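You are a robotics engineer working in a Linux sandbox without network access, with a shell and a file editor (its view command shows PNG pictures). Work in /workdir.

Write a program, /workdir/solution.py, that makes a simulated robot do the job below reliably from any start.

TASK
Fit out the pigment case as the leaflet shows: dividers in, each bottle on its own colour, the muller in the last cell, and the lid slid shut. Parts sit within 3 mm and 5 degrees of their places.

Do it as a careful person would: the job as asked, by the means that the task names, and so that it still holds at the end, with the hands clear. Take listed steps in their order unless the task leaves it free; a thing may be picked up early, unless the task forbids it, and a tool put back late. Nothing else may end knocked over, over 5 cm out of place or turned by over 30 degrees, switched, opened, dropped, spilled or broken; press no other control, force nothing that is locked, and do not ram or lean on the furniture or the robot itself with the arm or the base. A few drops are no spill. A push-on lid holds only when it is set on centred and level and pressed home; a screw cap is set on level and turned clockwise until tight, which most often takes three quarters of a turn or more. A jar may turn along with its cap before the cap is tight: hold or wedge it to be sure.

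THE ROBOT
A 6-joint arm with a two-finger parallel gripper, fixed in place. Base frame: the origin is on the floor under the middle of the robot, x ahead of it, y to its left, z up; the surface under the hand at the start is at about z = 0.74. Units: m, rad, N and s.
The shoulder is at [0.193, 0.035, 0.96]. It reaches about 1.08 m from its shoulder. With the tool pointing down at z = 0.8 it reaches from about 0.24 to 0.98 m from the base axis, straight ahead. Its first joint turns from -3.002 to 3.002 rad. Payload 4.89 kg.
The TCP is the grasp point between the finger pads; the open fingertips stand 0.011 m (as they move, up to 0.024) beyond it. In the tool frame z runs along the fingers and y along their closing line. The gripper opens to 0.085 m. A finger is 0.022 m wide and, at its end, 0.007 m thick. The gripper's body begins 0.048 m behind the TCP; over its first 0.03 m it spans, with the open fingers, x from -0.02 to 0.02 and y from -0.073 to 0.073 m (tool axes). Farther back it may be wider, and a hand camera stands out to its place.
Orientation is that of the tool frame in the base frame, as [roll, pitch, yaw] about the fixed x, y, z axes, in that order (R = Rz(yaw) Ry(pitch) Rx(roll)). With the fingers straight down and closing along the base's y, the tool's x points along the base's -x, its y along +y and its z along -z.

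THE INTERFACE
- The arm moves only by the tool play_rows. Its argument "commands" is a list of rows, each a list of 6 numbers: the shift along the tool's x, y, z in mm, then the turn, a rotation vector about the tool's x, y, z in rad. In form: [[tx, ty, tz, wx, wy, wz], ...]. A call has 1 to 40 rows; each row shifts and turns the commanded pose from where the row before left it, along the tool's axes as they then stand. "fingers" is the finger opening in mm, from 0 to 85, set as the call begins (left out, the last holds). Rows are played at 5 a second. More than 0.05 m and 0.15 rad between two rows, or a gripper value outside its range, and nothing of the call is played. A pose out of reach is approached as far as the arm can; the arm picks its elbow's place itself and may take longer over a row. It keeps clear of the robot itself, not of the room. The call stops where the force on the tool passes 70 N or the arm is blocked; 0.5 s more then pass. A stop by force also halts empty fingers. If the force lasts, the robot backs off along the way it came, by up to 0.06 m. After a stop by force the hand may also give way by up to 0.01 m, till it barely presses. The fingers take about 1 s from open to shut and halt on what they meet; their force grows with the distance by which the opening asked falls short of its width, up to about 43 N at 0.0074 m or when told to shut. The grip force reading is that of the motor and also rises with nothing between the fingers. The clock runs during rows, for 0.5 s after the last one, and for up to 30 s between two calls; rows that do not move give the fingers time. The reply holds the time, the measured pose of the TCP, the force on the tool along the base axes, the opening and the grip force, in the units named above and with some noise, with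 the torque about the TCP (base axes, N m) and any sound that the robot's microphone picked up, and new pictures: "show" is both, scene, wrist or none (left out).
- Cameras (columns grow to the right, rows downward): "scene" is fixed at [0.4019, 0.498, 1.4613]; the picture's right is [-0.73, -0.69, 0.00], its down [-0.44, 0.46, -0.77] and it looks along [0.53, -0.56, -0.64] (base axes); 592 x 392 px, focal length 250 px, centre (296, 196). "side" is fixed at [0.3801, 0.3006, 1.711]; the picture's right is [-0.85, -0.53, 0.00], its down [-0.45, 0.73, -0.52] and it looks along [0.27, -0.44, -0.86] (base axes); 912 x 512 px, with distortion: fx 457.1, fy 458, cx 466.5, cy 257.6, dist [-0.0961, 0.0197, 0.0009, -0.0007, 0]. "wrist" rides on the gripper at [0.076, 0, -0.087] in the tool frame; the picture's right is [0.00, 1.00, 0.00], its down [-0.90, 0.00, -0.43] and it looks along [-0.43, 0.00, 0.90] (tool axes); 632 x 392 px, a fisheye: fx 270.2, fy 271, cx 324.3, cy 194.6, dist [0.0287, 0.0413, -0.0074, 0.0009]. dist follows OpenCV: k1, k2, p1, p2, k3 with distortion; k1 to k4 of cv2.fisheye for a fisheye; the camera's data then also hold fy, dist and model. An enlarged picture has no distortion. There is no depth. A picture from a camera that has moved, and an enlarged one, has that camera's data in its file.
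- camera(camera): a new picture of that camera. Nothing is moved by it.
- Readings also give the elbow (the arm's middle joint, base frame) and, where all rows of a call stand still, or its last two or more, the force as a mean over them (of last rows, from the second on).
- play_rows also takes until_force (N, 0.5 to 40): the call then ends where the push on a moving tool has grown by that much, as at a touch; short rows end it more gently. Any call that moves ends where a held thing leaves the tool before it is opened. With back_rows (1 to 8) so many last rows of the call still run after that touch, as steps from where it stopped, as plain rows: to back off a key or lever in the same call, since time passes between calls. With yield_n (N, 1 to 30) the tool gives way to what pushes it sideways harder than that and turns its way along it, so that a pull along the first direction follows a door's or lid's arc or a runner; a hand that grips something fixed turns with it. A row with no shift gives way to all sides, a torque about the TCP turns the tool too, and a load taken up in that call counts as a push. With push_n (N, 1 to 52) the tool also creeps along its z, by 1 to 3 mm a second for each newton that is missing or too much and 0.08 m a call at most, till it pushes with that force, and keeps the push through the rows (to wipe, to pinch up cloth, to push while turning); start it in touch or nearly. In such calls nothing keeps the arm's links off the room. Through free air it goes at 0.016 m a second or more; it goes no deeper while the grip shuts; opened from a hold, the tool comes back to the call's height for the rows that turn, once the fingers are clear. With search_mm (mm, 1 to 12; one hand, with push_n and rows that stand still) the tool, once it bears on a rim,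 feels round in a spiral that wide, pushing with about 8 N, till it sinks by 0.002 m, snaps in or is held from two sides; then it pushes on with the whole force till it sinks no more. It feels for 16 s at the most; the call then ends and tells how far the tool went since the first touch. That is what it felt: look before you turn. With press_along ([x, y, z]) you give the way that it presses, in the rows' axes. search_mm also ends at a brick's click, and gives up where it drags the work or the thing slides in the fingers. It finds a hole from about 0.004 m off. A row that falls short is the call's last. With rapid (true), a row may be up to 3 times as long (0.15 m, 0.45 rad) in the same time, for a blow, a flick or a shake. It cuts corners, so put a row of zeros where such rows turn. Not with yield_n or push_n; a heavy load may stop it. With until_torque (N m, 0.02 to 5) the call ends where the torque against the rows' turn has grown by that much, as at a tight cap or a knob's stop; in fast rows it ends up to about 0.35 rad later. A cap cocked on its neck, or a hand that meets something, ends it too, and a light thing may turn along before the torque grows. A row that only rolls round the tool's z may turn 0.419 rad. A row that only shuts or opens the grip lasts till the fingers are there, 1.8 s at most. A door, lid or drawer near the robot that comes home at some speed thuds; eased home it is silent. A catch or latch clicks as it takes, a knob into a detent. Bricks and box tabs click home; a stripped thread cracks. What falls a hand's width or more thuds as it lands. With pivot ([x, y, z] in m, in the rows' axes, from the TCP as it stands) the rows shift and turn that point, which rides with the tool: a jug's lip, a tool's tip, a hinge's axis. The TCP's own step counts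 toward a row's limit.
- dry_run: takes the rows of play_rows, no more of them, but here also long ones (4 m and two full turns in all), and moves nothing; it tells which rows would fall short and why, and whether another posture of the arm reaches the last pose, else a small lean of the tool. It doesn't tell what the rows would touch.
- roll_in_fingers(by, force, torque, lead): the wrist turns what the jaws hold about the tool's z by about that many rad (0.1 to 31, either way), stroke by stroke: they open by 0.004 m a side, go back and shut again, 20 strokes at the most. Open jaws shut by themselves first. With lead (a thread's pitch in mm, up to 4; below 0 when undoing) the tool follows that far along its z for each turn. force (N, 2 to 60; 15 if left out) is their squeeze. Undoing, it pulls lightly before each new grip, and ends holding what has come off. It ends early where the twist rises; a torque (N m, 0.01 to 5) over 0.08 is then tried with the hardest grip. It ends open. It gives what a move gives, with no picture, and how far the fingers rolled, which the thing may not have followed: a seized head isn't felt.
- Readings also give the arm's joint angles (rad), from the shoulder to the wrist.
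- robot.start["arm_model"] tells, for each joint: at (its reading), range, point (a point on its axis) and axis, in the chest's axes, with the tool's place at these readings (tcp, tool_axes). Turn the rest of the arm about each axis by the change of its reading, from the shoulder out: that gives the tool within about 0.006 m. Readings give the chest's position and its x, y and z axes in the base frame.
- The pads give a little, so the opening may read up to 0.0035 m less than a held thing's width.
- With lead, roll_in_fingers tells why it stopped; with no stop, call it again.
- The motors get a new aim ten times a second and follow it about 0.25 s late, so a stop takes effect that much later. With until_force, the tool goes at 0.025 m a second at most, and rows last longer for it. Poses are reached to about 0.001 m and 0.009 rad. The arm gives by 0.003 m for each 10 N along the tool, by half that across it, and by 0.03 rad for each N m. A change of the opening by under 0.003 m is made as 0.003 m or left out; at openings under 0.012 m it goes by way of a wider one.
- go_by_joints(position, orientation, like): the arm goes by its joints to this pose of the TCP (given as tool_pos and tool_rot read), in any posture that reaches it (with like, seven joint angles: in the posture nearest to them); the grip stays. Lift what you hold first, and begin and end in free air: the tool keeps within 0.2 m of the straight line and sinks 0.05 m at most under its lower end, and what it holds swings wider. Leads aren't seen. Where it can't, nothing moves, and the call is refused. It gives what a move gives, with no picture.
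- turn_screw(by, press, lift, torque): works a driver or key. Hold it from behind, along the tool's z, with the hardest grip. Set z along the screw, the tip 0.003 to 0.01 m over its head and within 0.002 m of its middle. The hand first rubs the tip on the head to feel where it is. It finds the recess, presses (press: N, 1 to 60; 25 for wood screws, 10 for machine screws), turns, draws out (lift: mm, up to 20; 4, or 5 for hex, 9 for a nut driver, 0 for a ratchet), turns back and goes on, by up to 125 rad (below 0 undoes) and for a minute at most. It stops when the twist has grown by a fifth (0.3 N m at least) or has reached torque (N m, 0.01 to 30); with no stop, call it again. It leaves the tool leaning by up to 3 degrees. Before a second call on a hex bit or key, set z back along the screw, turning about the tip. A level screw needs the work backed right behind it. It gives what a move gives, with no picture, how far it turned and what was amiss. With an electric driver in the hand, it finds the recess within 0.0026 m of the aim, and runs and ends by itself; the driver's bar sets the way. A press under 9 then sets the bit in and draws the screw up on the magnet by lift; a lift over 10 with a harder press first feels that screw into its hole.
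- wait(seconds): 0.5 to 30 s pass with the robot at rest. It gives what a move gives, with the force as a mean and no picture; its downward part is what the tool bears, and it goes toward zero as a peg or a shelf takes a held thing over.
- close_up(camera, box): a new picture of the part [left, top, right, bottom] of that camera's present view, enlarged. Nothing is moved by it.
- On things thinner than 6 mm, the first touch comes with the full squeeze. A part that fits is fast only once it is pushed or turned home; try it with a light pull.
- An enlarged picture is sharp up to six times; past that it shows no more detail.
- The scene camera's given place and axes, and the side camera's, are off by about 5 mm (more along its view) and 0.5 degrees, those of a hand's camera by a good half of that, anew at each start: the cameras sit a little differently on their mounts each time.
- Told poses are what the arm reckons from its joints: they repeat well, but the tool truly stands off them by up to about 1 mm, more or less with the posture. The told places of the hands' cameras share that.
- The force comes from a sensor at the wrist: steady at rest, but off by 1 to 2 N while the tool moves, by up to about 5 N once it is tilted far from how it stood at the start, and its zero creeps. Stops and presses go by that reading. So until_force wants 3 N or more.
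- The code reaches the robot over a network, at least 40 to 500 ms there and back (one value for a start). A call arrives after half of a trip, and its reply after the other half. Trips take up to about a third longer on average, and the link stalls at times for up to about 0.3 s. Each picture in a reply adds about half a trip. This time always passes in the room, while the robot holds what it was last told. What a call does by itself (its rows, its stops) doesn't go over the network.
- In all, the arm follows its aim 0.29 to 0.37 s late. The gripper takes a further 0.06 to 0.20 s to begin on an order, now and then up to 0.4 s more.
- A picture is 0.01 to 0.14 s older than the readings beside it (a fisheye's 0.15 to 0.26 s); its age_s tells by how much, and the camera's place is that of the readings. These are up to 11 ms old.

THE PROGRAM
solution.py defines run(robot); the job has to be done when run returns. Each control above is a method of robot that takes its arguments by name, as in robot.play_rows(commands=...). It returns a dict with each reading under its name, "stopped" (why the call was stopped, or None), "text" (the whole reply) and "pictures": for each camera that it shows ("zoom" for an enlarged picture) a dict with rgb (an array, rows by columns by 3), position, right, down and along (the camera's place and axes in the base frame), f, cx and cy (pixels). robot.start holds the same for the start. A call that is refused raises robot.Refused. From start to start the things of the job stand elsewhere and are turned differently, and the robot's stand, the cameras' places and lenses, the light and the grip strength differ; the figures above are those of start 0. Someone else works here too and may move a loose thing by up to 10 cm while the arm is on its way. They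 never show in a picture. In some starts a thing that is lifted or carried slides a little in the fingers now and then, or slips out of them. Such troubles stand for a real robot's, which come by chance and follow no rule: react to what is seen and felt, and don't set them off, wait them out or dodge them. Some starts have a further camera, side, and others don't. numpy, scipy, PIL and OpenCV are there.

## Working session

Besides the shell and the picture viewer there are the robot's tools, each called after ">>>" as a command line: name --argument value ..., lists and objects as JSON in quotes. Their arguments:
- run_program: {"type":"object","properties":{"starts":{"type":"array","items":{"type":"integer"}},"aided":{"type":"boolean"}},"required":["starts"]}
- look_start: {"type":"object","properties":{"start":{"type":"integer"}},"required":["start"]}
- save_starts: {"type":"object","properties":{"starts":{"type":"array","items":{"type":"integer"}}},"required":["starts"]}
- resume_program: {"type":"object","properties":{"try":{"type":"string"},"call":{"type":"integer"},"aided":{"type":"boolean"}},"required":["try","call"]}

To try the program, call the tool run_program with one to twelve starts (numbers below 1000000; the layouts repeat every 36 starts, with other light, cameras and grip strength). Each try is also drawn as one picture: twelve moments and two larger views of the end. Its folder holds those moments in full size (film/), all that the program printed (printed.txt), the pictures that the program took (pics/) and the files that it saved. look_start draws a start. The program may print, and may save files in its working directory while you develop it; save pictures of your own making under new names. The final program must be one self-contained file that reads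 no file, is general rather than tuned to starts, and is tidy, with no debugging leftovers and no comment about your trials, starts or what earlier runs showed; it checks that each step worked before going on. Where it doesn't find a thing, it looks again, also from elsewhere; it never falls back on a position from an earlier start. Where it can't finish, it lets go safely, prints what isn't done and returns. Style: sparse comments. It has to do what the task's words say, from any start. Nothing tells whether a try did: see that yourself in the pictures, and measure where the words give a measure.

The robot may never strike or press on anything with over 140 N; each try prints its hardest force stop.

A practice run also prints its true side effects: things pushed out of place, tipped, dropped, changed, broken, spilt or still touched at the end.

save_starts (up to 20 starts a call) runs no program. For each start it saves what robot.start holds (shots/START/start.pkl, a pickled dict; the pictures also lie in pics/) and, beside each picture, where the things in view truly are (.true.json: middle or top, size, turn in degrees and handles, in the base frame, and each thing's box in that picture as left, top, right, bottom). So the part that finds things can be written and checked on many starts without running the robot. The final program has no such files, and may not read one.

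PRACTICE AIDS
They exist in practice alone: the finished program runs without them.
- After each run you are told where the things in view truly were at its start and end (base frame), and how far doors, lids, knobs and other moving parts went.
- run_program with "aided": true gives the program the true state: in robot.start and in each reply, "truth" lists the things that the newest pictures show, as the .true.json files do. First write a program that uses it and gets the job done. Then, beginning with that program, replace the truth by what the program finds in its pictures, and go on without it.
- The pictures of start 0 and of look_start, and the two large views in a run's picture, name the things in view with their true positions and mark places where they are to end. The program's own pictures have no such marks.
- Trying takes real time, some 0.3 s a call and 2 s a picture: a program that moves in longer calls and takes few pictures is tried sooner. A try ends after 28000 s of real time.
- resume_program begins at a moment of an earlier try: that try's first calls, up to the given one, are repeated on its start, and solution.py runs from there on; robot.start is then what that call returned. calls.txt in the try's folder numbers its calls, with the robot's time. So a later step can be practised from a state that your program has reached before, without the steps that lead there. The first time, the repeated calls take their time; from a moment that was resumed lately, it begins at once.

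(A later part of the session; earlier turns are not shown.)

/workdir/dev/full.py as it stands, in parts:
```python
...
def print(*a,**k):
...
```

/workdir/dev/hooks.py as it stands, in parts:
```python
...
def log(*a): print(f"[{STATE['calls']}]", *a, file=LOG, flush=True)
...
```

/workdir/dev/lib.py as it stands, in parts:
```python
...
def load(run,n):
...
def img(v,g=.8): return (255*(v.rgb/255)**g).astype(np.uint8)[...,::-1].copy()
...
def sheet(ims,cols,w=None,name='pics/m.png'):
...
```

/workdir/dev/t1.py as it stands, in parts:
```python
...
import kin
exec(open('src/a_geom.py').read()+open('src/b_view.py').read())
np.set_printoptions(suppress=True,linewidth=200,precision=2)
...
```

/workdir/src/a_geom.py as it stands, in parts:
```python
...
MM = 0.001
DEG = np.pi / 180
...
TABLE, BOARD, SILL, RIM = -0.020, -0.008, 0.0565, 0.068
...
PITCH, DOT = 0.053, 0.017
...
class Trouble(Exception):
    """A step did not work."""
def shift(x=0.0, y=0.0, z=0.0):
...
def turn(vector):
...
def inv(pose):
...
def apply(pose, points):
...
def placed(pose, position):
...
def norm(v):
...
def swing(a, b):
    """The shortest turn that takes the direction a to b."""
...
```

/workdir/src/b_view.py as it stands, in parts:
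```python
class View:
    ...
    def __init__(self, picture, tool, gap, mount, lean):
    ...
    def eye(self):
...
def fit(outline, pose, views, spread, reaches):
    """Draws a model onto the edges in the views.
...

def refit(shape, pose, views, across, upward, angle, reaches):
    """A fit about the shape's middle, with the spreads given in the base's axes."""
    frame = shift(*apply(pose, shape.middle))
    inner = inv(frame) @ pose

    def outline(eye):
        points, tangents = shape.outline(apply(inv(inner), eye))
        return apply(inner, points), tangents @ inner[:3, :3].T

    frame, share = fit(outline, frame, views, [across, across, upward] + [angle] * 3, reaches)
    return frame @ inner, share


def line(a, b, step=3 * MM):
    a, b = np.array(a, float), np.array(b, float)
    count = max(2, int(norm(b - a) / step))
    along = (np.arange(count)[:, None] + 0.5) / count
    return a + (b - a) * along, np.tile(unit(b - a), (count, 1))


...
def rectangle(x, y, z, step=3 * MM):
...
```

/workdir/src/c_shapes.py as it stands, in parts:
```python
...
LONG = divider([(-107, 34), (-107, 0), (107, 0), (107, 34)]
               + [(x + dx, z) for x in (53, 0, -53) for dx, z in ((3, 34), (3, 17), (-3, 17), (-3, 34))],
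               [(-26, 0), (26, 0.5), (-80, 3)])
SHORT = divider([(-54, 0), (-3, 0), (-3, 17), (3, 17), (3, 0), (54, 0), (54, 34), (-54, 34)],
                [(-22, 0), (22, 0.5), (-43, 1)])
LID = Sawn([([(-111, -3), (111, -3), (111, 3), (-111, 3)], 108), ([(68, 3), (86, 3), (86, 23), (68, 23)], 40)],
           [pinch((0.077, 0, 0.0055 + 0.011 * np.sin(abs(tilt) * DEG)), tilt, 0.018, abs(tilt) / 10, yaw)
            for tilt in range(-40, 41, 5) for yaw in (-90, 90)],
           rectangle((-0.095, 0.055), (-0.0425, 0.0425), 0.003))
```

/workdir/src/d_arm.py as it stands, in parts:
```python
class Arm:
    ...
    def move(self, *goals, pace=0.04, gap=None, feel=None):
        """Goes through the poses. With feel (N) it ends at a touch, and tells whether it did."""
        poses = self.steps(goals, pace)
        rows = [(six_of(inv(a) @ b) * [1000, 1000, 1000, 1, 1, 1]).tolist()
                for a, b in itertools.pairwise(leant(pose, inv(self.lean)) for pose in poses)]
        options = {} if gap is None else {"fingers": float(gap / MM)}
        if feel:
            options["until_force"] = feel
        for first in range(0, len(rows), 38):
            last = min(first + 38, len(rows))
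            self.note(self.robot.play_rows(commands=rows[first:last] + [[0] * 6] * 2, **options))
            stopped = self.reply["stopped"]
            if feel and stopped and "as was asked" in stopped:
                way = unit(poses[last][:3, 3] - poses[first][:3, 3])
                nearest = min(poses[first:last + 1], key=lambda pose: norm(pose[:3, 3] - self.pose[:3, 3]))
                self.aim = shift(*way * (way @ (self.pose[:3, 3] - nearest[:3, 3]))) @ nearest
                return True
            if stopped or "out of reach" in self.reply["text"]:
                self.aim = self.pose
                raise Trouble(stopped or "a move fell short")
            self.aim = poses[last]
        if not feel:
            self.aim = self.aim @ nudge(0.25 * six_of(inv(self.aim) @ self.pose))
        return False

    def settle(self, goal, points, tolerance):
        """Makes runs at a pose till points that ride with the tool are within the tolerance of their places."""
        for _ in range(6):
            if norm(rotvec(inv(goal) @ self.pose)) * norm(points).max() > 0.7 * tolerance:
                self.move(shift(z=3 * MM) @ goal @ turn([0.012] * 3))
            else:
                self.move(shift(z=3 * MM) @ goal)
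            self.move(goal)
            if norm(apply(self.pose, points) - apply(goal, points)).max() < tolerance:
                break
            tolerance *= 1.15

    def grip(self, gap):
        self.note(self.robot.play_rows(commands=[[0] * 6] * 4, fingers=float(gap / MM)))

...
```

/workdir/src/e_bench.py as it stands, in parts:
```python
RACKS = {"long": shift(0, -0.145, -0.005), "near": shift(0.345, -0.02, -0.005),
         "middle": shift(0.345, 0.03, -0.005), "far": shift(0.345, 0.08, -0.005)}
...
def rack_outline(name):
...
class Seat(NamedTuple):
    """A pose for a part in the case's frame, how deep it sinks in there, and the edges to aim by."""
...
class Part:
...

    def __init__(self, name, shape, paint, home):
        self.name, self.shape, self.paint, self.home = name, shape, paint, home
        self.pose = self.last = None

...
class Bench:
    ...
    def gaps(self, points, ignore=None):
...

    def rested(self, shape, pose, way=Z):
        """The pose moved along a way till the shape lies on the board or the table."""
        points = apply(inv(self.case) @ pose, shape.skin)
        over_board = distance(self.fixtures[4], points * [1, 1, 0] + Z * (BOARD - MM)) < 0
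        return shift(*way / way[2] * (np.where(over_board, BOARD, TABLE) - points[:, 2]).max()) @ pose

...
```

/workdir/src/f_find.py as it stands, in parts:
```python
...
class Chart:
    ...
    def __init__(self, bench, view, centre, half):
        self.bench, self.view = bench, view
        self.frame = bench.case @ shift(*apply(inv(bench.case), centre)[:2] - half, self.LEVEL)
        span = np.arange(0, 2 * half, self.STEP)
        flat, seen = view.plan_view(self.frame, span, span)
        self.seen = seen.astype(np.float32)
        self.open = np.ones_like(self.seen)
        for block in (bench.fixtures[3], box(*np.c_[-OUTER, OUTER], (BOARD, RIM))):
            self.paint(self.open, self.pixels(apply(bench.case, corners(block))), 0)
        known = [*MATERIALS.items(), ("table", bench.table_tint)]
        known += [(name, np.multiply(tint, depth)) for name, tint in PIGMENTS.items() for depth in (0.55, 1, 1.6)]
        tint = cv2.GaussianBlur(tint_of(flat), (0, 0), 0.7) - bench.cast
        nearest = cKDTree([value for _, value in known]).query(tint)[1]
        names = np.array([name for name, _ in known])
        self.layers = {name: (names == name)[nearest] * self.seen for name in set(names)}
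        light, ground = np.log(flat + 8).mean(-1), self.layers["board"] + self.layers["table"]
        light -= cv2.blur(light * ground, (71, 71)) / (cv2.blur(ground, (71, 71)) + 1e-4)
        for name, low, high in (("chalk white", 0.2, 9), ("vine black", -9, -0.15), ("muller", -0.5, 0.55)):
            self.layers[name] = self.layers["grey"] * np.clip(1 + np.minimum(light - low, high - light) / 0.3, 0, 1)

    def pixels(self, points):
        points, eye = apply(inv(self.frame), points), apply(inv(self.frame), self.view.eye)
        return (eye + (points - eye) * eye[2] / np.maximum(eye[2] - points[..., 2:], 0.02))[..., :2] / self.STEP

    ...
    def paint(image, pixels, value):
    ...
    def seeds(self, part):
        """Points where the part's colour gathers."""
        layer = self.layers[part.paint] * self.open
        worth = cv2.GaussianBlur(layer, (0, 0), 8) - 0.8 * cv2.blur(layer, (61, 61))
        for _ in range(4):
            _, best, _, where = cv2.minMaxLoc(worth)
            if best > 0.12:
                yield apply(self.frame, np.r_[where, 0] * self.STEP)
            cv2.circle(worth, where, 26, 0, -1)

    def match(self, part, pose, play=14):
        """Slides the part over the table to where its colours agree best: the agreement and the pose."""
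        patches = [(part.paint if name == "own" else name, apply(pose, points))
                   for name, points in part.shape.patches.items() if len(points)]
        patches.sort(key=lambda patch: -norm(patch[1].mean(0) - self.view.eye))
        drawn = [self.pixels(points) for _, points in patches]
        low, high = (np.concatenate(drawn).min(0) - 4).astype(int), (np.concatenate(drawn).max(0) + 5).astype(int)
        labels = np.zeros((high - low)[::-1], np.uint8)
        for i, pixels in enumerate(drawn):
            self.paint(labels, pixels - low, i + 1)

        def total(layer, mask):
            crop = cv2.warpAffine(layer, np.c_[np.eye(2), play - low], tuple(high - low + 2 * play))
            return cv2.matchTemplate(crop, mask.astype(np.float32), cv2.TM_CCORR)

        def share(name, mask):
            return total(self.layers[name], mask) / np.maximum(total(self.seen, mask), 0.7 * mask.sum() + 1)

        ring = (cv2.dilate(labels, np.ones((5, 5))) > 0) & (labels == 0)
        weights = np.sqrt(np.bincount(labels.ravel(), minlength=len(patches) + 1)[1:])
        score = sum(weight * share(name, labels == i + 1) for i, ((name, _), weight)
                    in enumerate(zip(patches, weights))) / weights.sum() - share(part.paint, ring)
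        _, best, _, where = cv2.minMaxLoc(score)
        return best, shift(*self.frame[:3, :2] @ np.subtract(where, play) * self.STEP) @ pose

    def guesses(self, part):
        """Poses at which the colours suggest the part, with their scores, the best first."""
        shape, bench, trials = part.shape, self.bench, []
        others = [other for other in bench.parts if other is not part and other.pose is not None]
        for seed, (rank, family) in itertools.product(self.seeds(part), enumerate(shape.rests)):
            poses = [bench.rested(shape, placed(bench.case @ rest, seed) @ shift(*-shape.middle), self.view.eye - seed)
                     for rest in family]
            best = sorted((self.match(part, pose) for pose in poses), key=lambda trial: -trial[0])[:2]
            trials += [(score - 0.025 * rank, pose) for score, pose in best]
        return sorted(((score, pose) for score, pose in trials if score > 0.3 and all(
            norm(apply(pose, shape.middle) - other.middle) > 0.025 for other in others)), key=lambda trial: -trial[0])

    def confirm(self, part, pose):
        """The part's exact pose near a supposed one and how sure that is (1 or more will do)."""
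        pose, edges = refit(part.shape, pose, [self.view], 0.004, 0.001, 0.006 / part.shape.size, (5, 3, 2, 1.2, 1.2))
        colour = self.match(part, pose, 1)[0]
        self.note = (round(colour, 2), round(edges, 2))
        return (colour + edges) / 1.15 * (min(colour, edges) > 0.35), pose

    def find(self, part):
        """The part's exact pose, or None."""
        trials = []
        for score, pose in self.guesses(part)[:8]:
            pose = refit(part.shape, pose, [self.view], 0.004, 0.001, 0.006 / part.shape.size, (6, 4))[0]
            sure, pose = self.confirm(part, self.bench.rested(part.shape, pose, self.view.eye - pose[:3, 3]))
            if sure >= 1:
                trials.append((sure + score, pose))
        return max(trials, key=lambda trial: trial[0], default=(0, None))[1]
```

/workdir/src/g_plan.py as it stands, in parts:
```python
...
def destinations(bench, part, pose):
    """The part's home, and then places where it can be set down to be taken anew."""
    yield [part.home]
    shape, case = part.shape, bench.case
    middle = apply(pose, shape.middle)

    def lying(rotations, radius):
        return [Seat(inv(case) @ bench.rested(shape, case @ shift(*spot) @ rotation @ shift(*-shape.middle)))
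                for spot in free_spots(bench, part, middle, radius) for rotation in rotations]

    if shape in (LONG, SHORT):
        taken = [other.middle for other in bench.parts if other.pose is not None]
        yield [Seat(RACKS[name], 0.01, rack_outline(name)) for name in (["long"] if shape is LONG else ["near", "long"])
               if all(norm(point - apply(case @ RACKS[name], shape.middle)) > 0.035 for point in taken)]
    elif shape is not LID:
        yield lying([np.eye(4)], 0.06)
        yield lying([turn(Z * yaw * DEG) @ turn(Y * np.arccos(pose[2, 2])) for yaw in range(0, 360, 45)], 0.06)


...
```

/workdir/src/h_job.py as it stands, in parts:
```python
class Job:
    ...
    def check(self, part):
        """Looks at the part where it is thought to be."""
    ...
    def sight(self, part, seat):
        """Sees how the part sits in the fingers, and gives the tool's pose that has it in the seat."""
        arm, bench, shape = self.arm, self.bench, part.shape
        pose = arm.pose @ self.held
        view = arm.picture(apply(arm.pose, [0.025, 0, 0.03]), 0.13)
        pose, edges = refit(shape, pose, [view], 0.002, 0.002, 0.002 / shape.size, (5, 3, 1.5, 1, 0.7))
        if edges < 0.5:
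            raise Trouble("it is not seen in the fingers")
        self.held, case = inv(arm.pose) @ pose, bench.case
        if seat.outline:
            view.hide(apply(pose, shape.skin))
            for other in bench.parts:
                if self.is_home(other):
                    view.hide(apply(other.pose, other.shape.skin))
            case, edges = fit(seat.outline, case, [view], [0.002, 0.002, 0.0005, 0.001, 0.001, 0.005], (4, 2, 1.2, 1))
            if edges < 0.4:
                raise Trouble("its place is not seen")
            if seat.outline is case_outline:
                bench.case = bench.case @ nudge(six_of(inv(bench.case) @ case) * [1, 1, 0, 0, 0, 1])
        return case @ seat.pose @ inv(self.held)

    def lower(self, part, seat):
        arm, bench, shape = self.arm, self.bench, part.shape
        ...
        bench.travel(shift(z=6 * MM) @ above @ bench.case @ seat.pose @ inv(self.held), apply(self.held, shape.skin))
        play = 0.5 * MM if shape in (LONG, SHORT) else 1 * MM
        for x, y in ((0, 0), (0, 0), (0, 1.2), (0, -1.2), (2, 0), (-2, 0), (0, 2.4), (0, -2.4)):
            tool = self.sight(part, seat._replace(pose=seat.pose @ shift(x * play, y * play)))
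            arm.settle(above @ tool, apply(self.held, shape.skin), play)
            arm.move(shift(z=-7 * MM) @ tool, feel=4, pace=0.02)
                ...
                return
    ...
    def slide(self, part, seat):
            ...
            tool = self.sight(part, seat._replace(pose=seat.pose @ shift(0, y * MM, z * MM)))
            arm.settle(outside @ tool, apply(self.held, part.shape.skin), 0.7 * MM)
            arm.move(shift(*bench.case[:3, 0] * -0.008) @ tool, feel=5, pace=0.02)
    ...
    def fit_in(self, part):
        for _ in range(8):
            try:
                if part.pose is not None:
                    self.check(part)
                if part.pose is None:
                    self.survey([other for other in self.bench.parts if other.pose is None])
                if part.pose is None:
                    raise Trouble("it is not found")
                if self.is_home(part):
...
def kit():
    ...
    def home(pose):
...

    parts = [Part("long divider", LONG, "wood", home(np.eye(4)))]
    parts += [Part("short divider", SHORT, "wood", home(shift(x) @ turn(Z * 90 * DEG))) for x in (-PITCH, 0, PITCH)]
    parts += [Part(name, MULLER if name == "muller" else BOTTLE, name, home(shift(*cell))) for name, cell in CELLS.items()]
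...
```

```bash
cd /workdir && cat > dev/ed.py <<'EOF'
def sub(f,*pairs):
    f='/workdir/'+f; s=open(f).read()
    for a,b in zip(pairs[::2],pairs[1::2]):
        assert s.count(a)==1,(f,s.count(a),a)
        s=s.replace(a,b)
    open(f,'w').write(s)
def block(f,start,end,new):
    f='/workdir/'+f; s=open(f).read(); a=s.index(start); b=s.index(end,a+1) if end else len(s)
    open(f,'w').write(s[:a]+new+s[b:])
EOF
python3 - <<'EOF'
exec(open('/workdir/dev/ed.py').read())
block('src/d_arm.py','    def settle(','    def grip(','')
block('src/b_view.py','def refit(','def line(','''def refit(shape, pose, views, spread, reaches):
    """A fit about the shape's middle, with the spread given in the base's axes."""
    frame = shift(*apply(pose, shape.middle))
    inner = inv(frame) @ pose

    def outline(eye):
        points, tangents = shape.outline(apply(inv(inner), eye))
        return apply(inner, points), tangents @ inner[:3, :3].T

    frame, share = fit(outline, frame, views, spread, reaches)
    return frame @ inner, share


''')
block('src/f_find.py','    def guesses(',None,'''    def guesses(self, part):
        """Poses at which the colours suggest the part, with their scores, the best first."""
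        shape, bench = part.shape, self.bench
        trials = [self.match(part, bench.case @ seat.pose, 6) for seat in part.racks]
        for seed, (rank, family) in itertools.product(self.seeds(part), enumerate(shape.rests)):
            poses = [bench.rested(shape, placed(bench.case @ rest, seed) @ shift(*-shape.middle), self.view.eye - seed)
                     for rest in family]
            best = sorted((self.match(part, pose) for pose in poses), key=lambda trial: -trial[0])[:2]
            trials += [(score - 0.025 * rank, pose) for score, pose in best
                       if bench.gaps(apply(pose, shape.skin) + Z * 0.004, part).min() > -0.003]
        return sorted((trial for trial in trials if trial[0] > 0.3 and bench.is_free(part, trial[1])),
                      key=lambda trial: -trial[0])

    def confirm(self, part, pose):
        """How sure it is that the part is near this pose (1 or more will do), and its exact pose."""
        shape, views, angle = part.shape, [self.view], 0.006 / part.shape.size
        height = pose[2, 3]
        pose, edges = refit(shape, pose, views, [0.004, 0.004, 0.001] + [angle] * 3, (5, 3, 2, 1.2, 1.2))
        if pose[2, 2] > np.cos(8 * DEG):
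            pose = placed(swing(pose[:3, 2], Z) @ pose, [*pose[:2, 3], height])
            pose, edges = refit(shape, pose, views, [0.004, 0.004, 0.0005, 1e-5, 1e-5, angle], (3, 2, 1.2))
        colour = self.match(part, pose, 1)[0]
        self.note = (round(colour, 2), round(edges, 2))
        return (colour + edges) / 1.15 * (min(colour, edges) > 0.35), pose

    def find(self, part):
        """The part's exact pose, or None."""
        trials = []
        for score, pose in self.guesses(part)[:8]:
            sure, pose = self.confirm(part, pose)
            if not (part.racks and pose[2, 2] > 0.9):
                sure, pose = self.confirm(part, self.bench.rested(part.shape, pose, self.view.eye - pose[:3, 3]))
            if sure >= 1:
                trials.append((sure + score, pose))
        return max(trials, key=lambda trial: trial[0], default=(0, None))[1]
''')
sub('src/f_find.py','''        self.open = np.ones_like(self.seen)
''','''        self.open = np.zeros_like(self.seen)
        self.paint(self.open, self.pixels(apply(bench.case, rectangle((-0.53, 0.62), (-0.45, 0.32), TABLE)[0])), 1)
''',
'''        def share(name, mask):
            return total(self.layers[name], mask) /''','''        def share(layer, mask):
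            return total(layer, mask) /''',
'''weight * share(name, labels == i + 1)''','''weight * share(self.layers[name], labels == i + 1)''',
'''- share(part.paint, ring)''','''- share(self.outside[part.paint], ring)''',
'''        layer = self.layers[part.paint] * self.open
''','''        layer = self.outside[part.paint]
''',
'''
    def pixels(self''','''        self.outside = {name: layer * self.open for name, layer in self.layers.items()}

    def pixels(self''')
sub('src/e_bench.py','''    def __init__(self, name, shape, paint, home):
        self.name, self.shape, self.paint, self.home = name, shape, paint, home
''','''    def __init__(self, name, shape, paint, home, racks=()):
        self.name, self.shape, self.paint, self.home = name, shape, paint, home
        self.racks = [Seat(RACKS[rack], 0.01, rack_outline(rack)) for rack in racks]
''','''    def rested(self''','''    def is_free(self, part, pose):
        middle = apply(pose, part.shape.middle)
        return all(other is part or other.pose is None or norm(middle - other.middle) > 0.03 for other in self.parts)

    def rested(self''')
block('src/g_plan.py','    if shape in (LONG, SHORT):','    elif shape is not LID','''    if part.racks:
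        yield [seat for seat in part.racks[:2] if bench.is_free(part, case @ seat.pose)
               and norm(apply(case @ seat.pose, shape.middle) - middle) > 0.03]
''')
sub('src/h_job.py','''refit(shape, pose, [view], 0.002, 0.002, 0.002 / shape.size, (5''','''refit(shape, pose, [view], [0.002] * 3 + [0.002 / shape.size] * 3, (5''',
'''home(np.eye(4)))]''','''home(np.eye(4)), ["long"])]''',
'''home(shift(x) @ turn(Z * 90 * DEG))) for x in (-PITCH, 0, PITCH)]''','''home(shift(x) @ turn(Z * 90 * DEG)), ["near", "long", "middle", "far"])
              for x in (-PITCH, 0, PITCH)]''',
'''    def lower(self''','''    def steady(self, part, goal, tolerance):
        """Makes runs at a tool pose till the held part is within the tolerance (mm, along its own axes)."""
        arm, skin = self.arm, part.shape.skin
        for attempt in range(6):
            if attempt:
                arm.move(shift(z=3 * MM) @ goal @ turn([0.012] * 3))
            arm.move(goal)
            error = apply(inv(goal @ self.held) @ arm.pose @ self.held, skin) - skin
            if (np.abs(error) < np.multiply(tolerance, MM * (1 + 0.15 * attempt))).all():
                break

    def lower(self''',
'''arm.settle(above @ tool, apply(self.held, shape.skin), play)''','''self.steady(part, above @ tool, (0.8, 0.5 if part.racks else 0.8, 2))''',
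'''play = 0.5 * MM if shape in (LONG, SHORT) else 1 * MM''','''play = 0.7 * MM''',
'''arm.settle(outside @ tool, apply(self.held, part.shape.skin), 0.7 * MM)''','''self.steady(part, outside @ tool, (2, 0.8, 0.8))''',
'''                if part.pose is not None:
                    self.check(part)
                if part.pose is None:
                    self.survey''','''                if attempt and part.pose is not None:
                    self.check(part)
                if part.pose is None:
                    self.survey''','for _ in range(8):','for attempt in range(6):',
'''                    raise Trouble("it is not found")''','''                    return False''')
EOF
dev/mk.sh dev/full.py; cat > dev/lg.sh <<'EOF'
#!/bin/bash
# lg.sh RUN pattern
for f in /workdir/runs/$1*/log.txt; do echo "== $(basename $(dirname $f))"; grep -E "${2:-PRINT|Trace|Error|END}" $f | cut -c1-${3:-190}; done
EOF
chmod +x dev/lg.sh
```

```text
(no output)
```

>>> run_program --starts '[4,8]' --aided true

```text
start 4: the program ran to its end; ended at 546 s after 208 calls; force stops 0; side effects: case muller is still touched; picture: runs/016_start4/film.png
truly, at the start (base frame, m): long divider middle [0.554, -0.17, 0.772], turned -90.0 degrees; short divider middle [0.779, -0.515, 0.772], turned -90.0 degrees; short divider middle [0.729, -0.515, 0.772], turned -90.0 degrees; short divider middle [0.679, -0.515, 0.772], turned -90.0 degrees; ultramarine bottle middle [0.604, 0.012, 0.778], turned -159.0 degrees; malachite bottle middle [0.644, 0.143, 0.778], turned 177.0 degrees; yellow ochre bottle middle [0.538, -0.024, 0.778], turned -4.0 degrees; cinnabar bottle middle [0.488, -0.233, 0.771], turned -135.0 degrees; vine black bottle middle [0.512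, 0.103, 0.778], turned -35.0 degrees; chalk white bottle middle [0.794, 0.194, 0.778], turned 152.0 degrees; violet earth bottle middle [0.759, 0.085, 0.778], turned -90.0 degrees; stone muller middle [0.449, 0.195, 0.757], turned -58.0 degrees; sliding lid middle [0.579, -0.46, 0.773], turned -90.0 degrees
truly, at the end (base frame, m): long divider middle [0.7, -0.169, 0.777], turned -90.0 degrees; short divider middle [0.7, -0.222, 0.777], turned -180.0 degrees; short divider middle [0.7, -0.169, 0.777], turned 0.0 degrees; short divider middle [0.7, -0.117, 0.777], turned -180.0 degrees; ultramarine bottle middle [0.727, -0.089, 0.786], turned -102.0 degrees; malachite bottle middle [0.727, -0.143, 0.786], turned 175.0 degrees; yellow ochre bottle middle [0.727, -0.195, 0.786], turned 15.0 degrees; cinnabar bottle middle [0.726, -0.249, 0.786], turned -17.0 degrees; vine black bottle middle [0.673, -0.09, 0.786], turned -69.0 degrees; chalk white bottle middle [0.673, -0.143, 0.786], turned 132.0 degrees; violet earth bottle middle [0.673, -0.195, 0.786], turned -98.0 degrees; stone muller middle [0.549, 0.162, 0.789], turned 29.0 degrees; sliding lid middle [0.579, -0.46, 0.773], turned -90.0 degrees; pigment case middle [0.699, -0.169, 0.79], turned -90.0 degrees; pigment case work board middle [0.659, -0.2, 0.752], turned -90.0 degrees
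muller: it is not seen in the fingers
not done: muller

start 8: the program crashed; ended at 71 s after 25 calls; force stops 1, the hardest at 197 N; side effects: none; picture: runs/016_start8/film.png
truly, at the start (base frame, m): long divider middle [0.554, -0.12, 0.772], turned -90.0 degrees; short divider middle [0.779, -0.465, 0.772], turned -90.0 degrees; short divider middle [0.729, -0.465, 0.772], turned -90.0 degrees; short divider middle [0.679, -0.465, 0.772], turned -90.0 degrees; ultramarine bottle middle [0.519, 0.132, 0.778], turned -19.0 degrees; malachite bottle middle [0.604, 0.111, 0.778], turned -103.0 degrees; yellow ochre bottle middle [0.692, 0.301, 0.761], turned -15.0 degrees; cinnabar bottle middle [0.549, 0.049, 0.778], turned -87.0 degrees; vine black bottle middle [0.83, 0.238, 0.771], turned 117.0 degrees; chalk white bottle middle [0.568, 0.229, 0.778], turned 61.0 degrees; violet earth bottle middle [0.795, 0.162, 0.778], turned -155.0 degrees; stone muller middle [0.691, 0.155, 0.778], turned -143.0 degrees; sliding lid middle [0.579, -0.41, 0.773], turned -90.0 degrees
truly, at the end (base frame, m): long divider middle [0.554, -0.12, 0.772], turned -90.0 degrees; short divider middle [0.779, -0.465, 0.772], turned -90.0 degrees; short divider middle [0.729, -0.465, 0.772], turned -90.0 degrees; short divider middle [0.679, -0.465, 0.772], turned -90.0 degrees; ultramarine bottle middle [0.519, 0.132, 0.778], turned -19.0 degrees; malachite bottle middle [0.604, 0.111, 0.778], turned -103.0 degrees; yellow ochre bottle middle [0.692, 0.301, 0.761], turned -15.0 degrees; cinnabar bottle middle [0.549, 0.049, 0.778], turned -87.0 degrees; vine black bottle middle [0.83, 0.238, 0.771], turned 117.0 degrees; chalk white bottle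 middle [0.568, 0.229, 0.778], turned 61.0 degrees; violet earth bottle middle [0.795, 0.162, 0.778], turned -155.0 degrees; stone muller middle [0.691, 0.155, 0.778], turned -143.0 degrees; sliding lid middle [0.579, -0.41, 0.773], turned -90.0 degrees; pigment case leaflet middle [0.902, -0.18, 0.88], turned -107.0 degrees; pigment case middle [0.699, -0.12, 0.79], turned -90.0 degrees; pigment case work board middle [0.659, -0.15, 0.752], turned -90.0 degrees
Traceback (most recent call last):
  File "solution.py", line 1237, in run
    try: _run(Spy(robot))
         ~~~~^^^^^^^^^^^^
  File "solution.py", line 1171, in run
    job.survey(parts)
    ~~~~~~~~~~^^^^^^^
  File "solution.py", line 1030, in survey
    part.pose = self.look(part, point).find(part)
                ~~~~~~~~~^^^^^^^^^^^^^
  File "solution.py", line 1006, in look
    self.bench.travel(self.arm.viewpoint(point, 0.25, slant, yaw), gap=0.03)
    ~~~~~~~~~~~~~~~~~^^^^^^^^^^^^^^^^^^^^^^^^^^^^^^^^^^^^^^^^^^^^^^^^^^^^^^^
  File "solution.py", line 744, in travel
    arm.move(*[b for a, b in itertools.pairwise(stops) if b is goal or not np.allclose(a, b)],
    ~~~~~~~~^^^^^^^^^^^^^^^^^^^^^^^^^^^^^^^^^^^^^^^^^^^^^^^^^^^^^^^^^^^^^^^^^^^^^^^^^^^^^^^^^^
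  File "solution.py", line 591, in move
    raise Trouble(stopped or "a move fell short")
<run_path>.Trouble: stopped in row 3: the force on the tool passed its limit at 197 N (the readings are from after the stop); the commanded pose is now the measured one
```

```bash
cd /workdir; dev/lg.sh 016 'PRINT|Trace|Error|END|PLAN|SIGHT'
```

```text
== 016_start4
[40] PLAN long divider w 0.005 cost 0.0 rel tilt 0 pick tilt 0 to [0. 0. 0.] 0 0.1s
[48] SIGHT long divider slid [-0.22  1.02  0.94  4.85 -2.81 -3.36] case [ 0.18 -0.17  0.56] [0.82, 0.9] at [-0.25  1.24 94.18] tilt 0.3 ERR [ 0.7   0.04 -1.84] ttilt 0
[58] PLAN short divider w 0.005 cost 0.0 rel tilt 0 pick tilt 0 to [-53.   0.   0.] 0 0.1s
[66] SIGHT short divider slid [ -0.38  -0.19  -1.66  12.94 -10.27  -2.64] case [-0.16  0.2   0.61] [0.74, 0.92] at [-53.31   0.21  96.27] tilt 0.7 ERR [0.77 0.27 1.25] ttilt 0
[72] PLAN short divider w 0.005 cost 0.0 rel tilt 0 pick tilt 0 to [0. 0. 0.] 0 0.1s
[80] SIGHT short divider slid [-0.57  0.23  0.38 13.1  -0.74  3.89] case [-0.3   0.13 -2.2 ] [0.86, 0.97] at [-0.33  1.24 95.16] tilt 0.9 ERR [ 0.04  0.58 -0.86] ttilt 0
[86] PLAN short divider w 0.005 cost 0.0 rel tilt 0 pick tilt 0 to [53.  0.  0.] 0 0.2s
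[94] SIGHT short divider slid [-0.11 -0.02 -0.3   5.13 -1.33  0.41] case [-0.45  0.06  2.49] [0.85, 0.91] at [53.45 -0.52 94.67] tilt 0.1 ERR [ 0.47  1.25 -0.35] ttilt 0
[102] PLAN ultramarine w 0.022 cost 1.9 rel tilt 16 pick tilt 16 to [-79.5  26.5   0. ] 0 6.6s
[110] SIGHT ultramarine slid [ 0.67  0.26 -1.61 -0.01 -9.19  0.02] case [ 0.22  0.02 -0.33] [0.75, 0.97] at [-79.15  25.88 105.9 ] tilt 0.6 ERR [-0.41 -0.31  1.88] ttilt 0
[116] PLAN malachite w 0.022 cost 0.0 rel tilt 0 pick tilt 0 to [-26.5  26.5   0. ] 0 3.6s
[124] SIGHT malachite slid [ 0.37  0.9  -0.35 -2.12 -1.16  0.  ] case [-0.03  0.19 -1.03] [0.92, 0.96] at [-27.49  26.45 104.47] tilt 0.5 ERR [0.49 1.03 0.45] ttilt 0
[130] PLAN yellow ochre w 0.022 cost 0.0 rel tilt 0 pick tilt 0 to [26.5 26.5  0. ] 0 2.1s
[138] SIGHT yellow ochre slid [-0.2   0.61  0.01  1.64  1.77  0.  ] case [0.01 0.13 0.49] [0.9, 0.91] at [ 26.15  26.84 104.52] tilt 0.3 ERR [1.07 0.4  0.5 ] ttilt 0
[144] PLAN cinnabar w 0.022 cost 1.9 rel tilt 16 pick tilt 8 to [79.5 26.5  0. ] 0 4.9s
[152] SIGHT cinnabar slid [-0.23  1.37 -0.46  1.68 -5.65 -0.49] case [ 0.15 -0.07 -1.7 ] [0.84, 0.96] at [ 78.63  27.45 104.46] tilt 0.3 ERR [0.57 0.71 0.45] ttilt 1
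[158] PLAN vine black w 0.022 cost 1.9 rel tilt 16 pick tilt 16 to [-79.5 -26.5   0. ] 0 5.5s
[166] SIGHT vine black slid [ 0.91  0.74 -0.2   1.65 -5.07  0.47] case [0.1  0.   0.02] [0.87, 0.94] at [-80.39 -26.67 104.43] tilt 0.4 ERR [0.47 0.63 0.41] ttilt 0
[172] PLAN chalk white w 0.022 cost 0.7 rel tilt 8 pick tilt 8 to [-26.5 -26.5   0. ] 0 3.4s
[180] SIGHT chalk white slid [-0.01  1.32  0.17 12.87 -1.1   1.8 ] case [-0.6   0.01 -0.73] [0.88, 0.92] at [-26.59 -25.98 103.81] tilt 0.6 ERR [ 1.18  0.45 -0.21] ttilt 1
[186] PLAN violet earth w 0.022 cost 0.0 rel tilt 0 pick tilt 0 to [ 26.5 -26.5   0. ] 0 2.5s
[194] SIGHT violet earth slid [  0.45   0.89  -0.76   5.93 -10.22   0.  ] case [0.06 0.12 2.91] [0.88, 0.97] at [ 25.53 -26.12 105.82] tilt 0.6 ERR [0.2  0.19 0.8 ] ttilt 0
[200] PLAN muller w 0.02216460898088029 cost 4 rel tilt 105 pick tilt 1 to [-354.97 -150.     16.76] 106 5.1s
[208] SIGHT muller slid [-0. -0.  0.  0.  0.  0.] case [0. 0. 0.] [0.0] at [-329.75 -151.19   28.66] tilt 106.1 ERR [-0.62 -0.8  -0.36] ttilt 106
[208] PRINT muller: it is not seen in the fingers
[208] PRINT not done: muller
[208] END cpu 47.658149052
== 016_start8
[25] Traceback (most recent call last):
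```

```bash
cd /workdir && grep -E '^\[(2[0-5])\]' runs/016_start8/log.txt | grep -v confirm| cut -c1-200; grep -E '^\[(20[0-8])\]' runs/016_start4/log.txt | cut -c1-150; python3 -c "
exec(open('dev/lib.py').read())
import glob
n=len(glob.glob('runs/016_start4/v*.pkl'))-1; m=len(glob.glob('runs/016_start8/v*.pkl'))-1
F=sorted(glob.glob('runs/016_start8/film/*')); print(F[-3:])
sheet([img(load('016_start4',n)),img(load('016_start4',n-2)),img(load('016_start8',m)),cv2.imread(F[-1])],4,470)
"
```

```text
[20] view 10
[21]    . play_rows 12 {'fingers': 30.0} [0.659, 0.1452, 1.0398] F [-0.31, -0.39, 0.15] T [0.06, -0.06, 0.01] g 0.0305 0.0 
[22] view 11
[23]    . play_rows 19 {'fingers': 30.0} [0.9442, 0.0463, 0.9171] F [-11.72, 0.76, 19.91] T [0.3, 0.06, 0.13] g 0.0373 4.8 
[24] view 12
[24] FIND chalk white None 0.0s
[25]    . play_rows 24 {'fingers': 30.0} [0.9436, 0.046, 0.9162] F [0.1, 0.3, -0.4] T [-0.03, 0.01, -0.01] g 0.03 0.2 ['stops so far: 1, the hardest at 197 N', 'stopped in row 3: the force on the tool
[25] Traceback (most recent call last):
[200] view 53
[200]   confirm violet earth 1.35 (0.72, 0.83) at [ 26.2  -26.39  26.95] tilt 0.0 ERR [0.93 0.52 0.93] ttilt 0
[200] PLAN muller w 0.02216460898088029 cost 4 rel tilt 105 pick tilt 1 to [-354.97 -150.     16.76] 106 5.1s
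[201]    . play_rows 18 {'fingers': 40.2} [0.4386, 0.1947, 0.8708] F [-0.83, 0.08, 0.47] T [0.0, -0.1, 0.03] g 0.0408 0.0 
[202] view 54
[202]   confirm muller 1.44 (0.82, 0.83) at [-364.21 -249.92   -3.03] tilt 105.6 ERR [ 0.58  0.46 -0.05] ttilt 106
[203]    . play_rows 8 {'until_force': 5} [0.4389, 0.1946, 0.7934] F [-0.69, -0.18, 0.28] T [0.04, -0.1, 0.01] g 0.0408 0.0 
[204]    . play_rows 4 {'until_force': 5} [0.4395, 0.1941, 0.7737] F [-0.9, 0.06, 0.31] T [-0.03, -0.13, 0.01] g 0.0408 0.1 
[205]    . play_rows 4 {'fingers': 0.0} [0.4394, 0.1941, 0.7738] F [-1.41, -0.06, 0.5] T [0.01, -0.15, 0.01] g 0.022 38.7 
[206]    . play_rows 5 {} [0.4393, 0.1942, 0.7873] F [-1.02, -0.02, -0.96] T [-0.02, -0.09, 0.01] g 0.022 38.9 
[207]    . play_rows 32 {} [0.549, 0.1508, 0.8054] F [-0.76, 0.08, -0.5] T [-0.06, -0.08, 0.01] g 0.022 38.9 
[208] view 55
[208] SIGHT muller slid [-0. -0.  0.  0.  0.  0.] case [0. 0. 0.] [0.0] at [-329.75 -151.19   28.66] tilt 106.1 ERR [-0.62 -0.8  -0.36] ttilt 106
[208] PRINT muller: it is not seen in the fingers
[208] PRINT not done: muller
[208] END cpu 47.658149052
['runs/016_start8/film/09_53s.png', 'runs/016_start8/film/10_68s.png', 'runs/016_start8/film/11_71s.png']
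```

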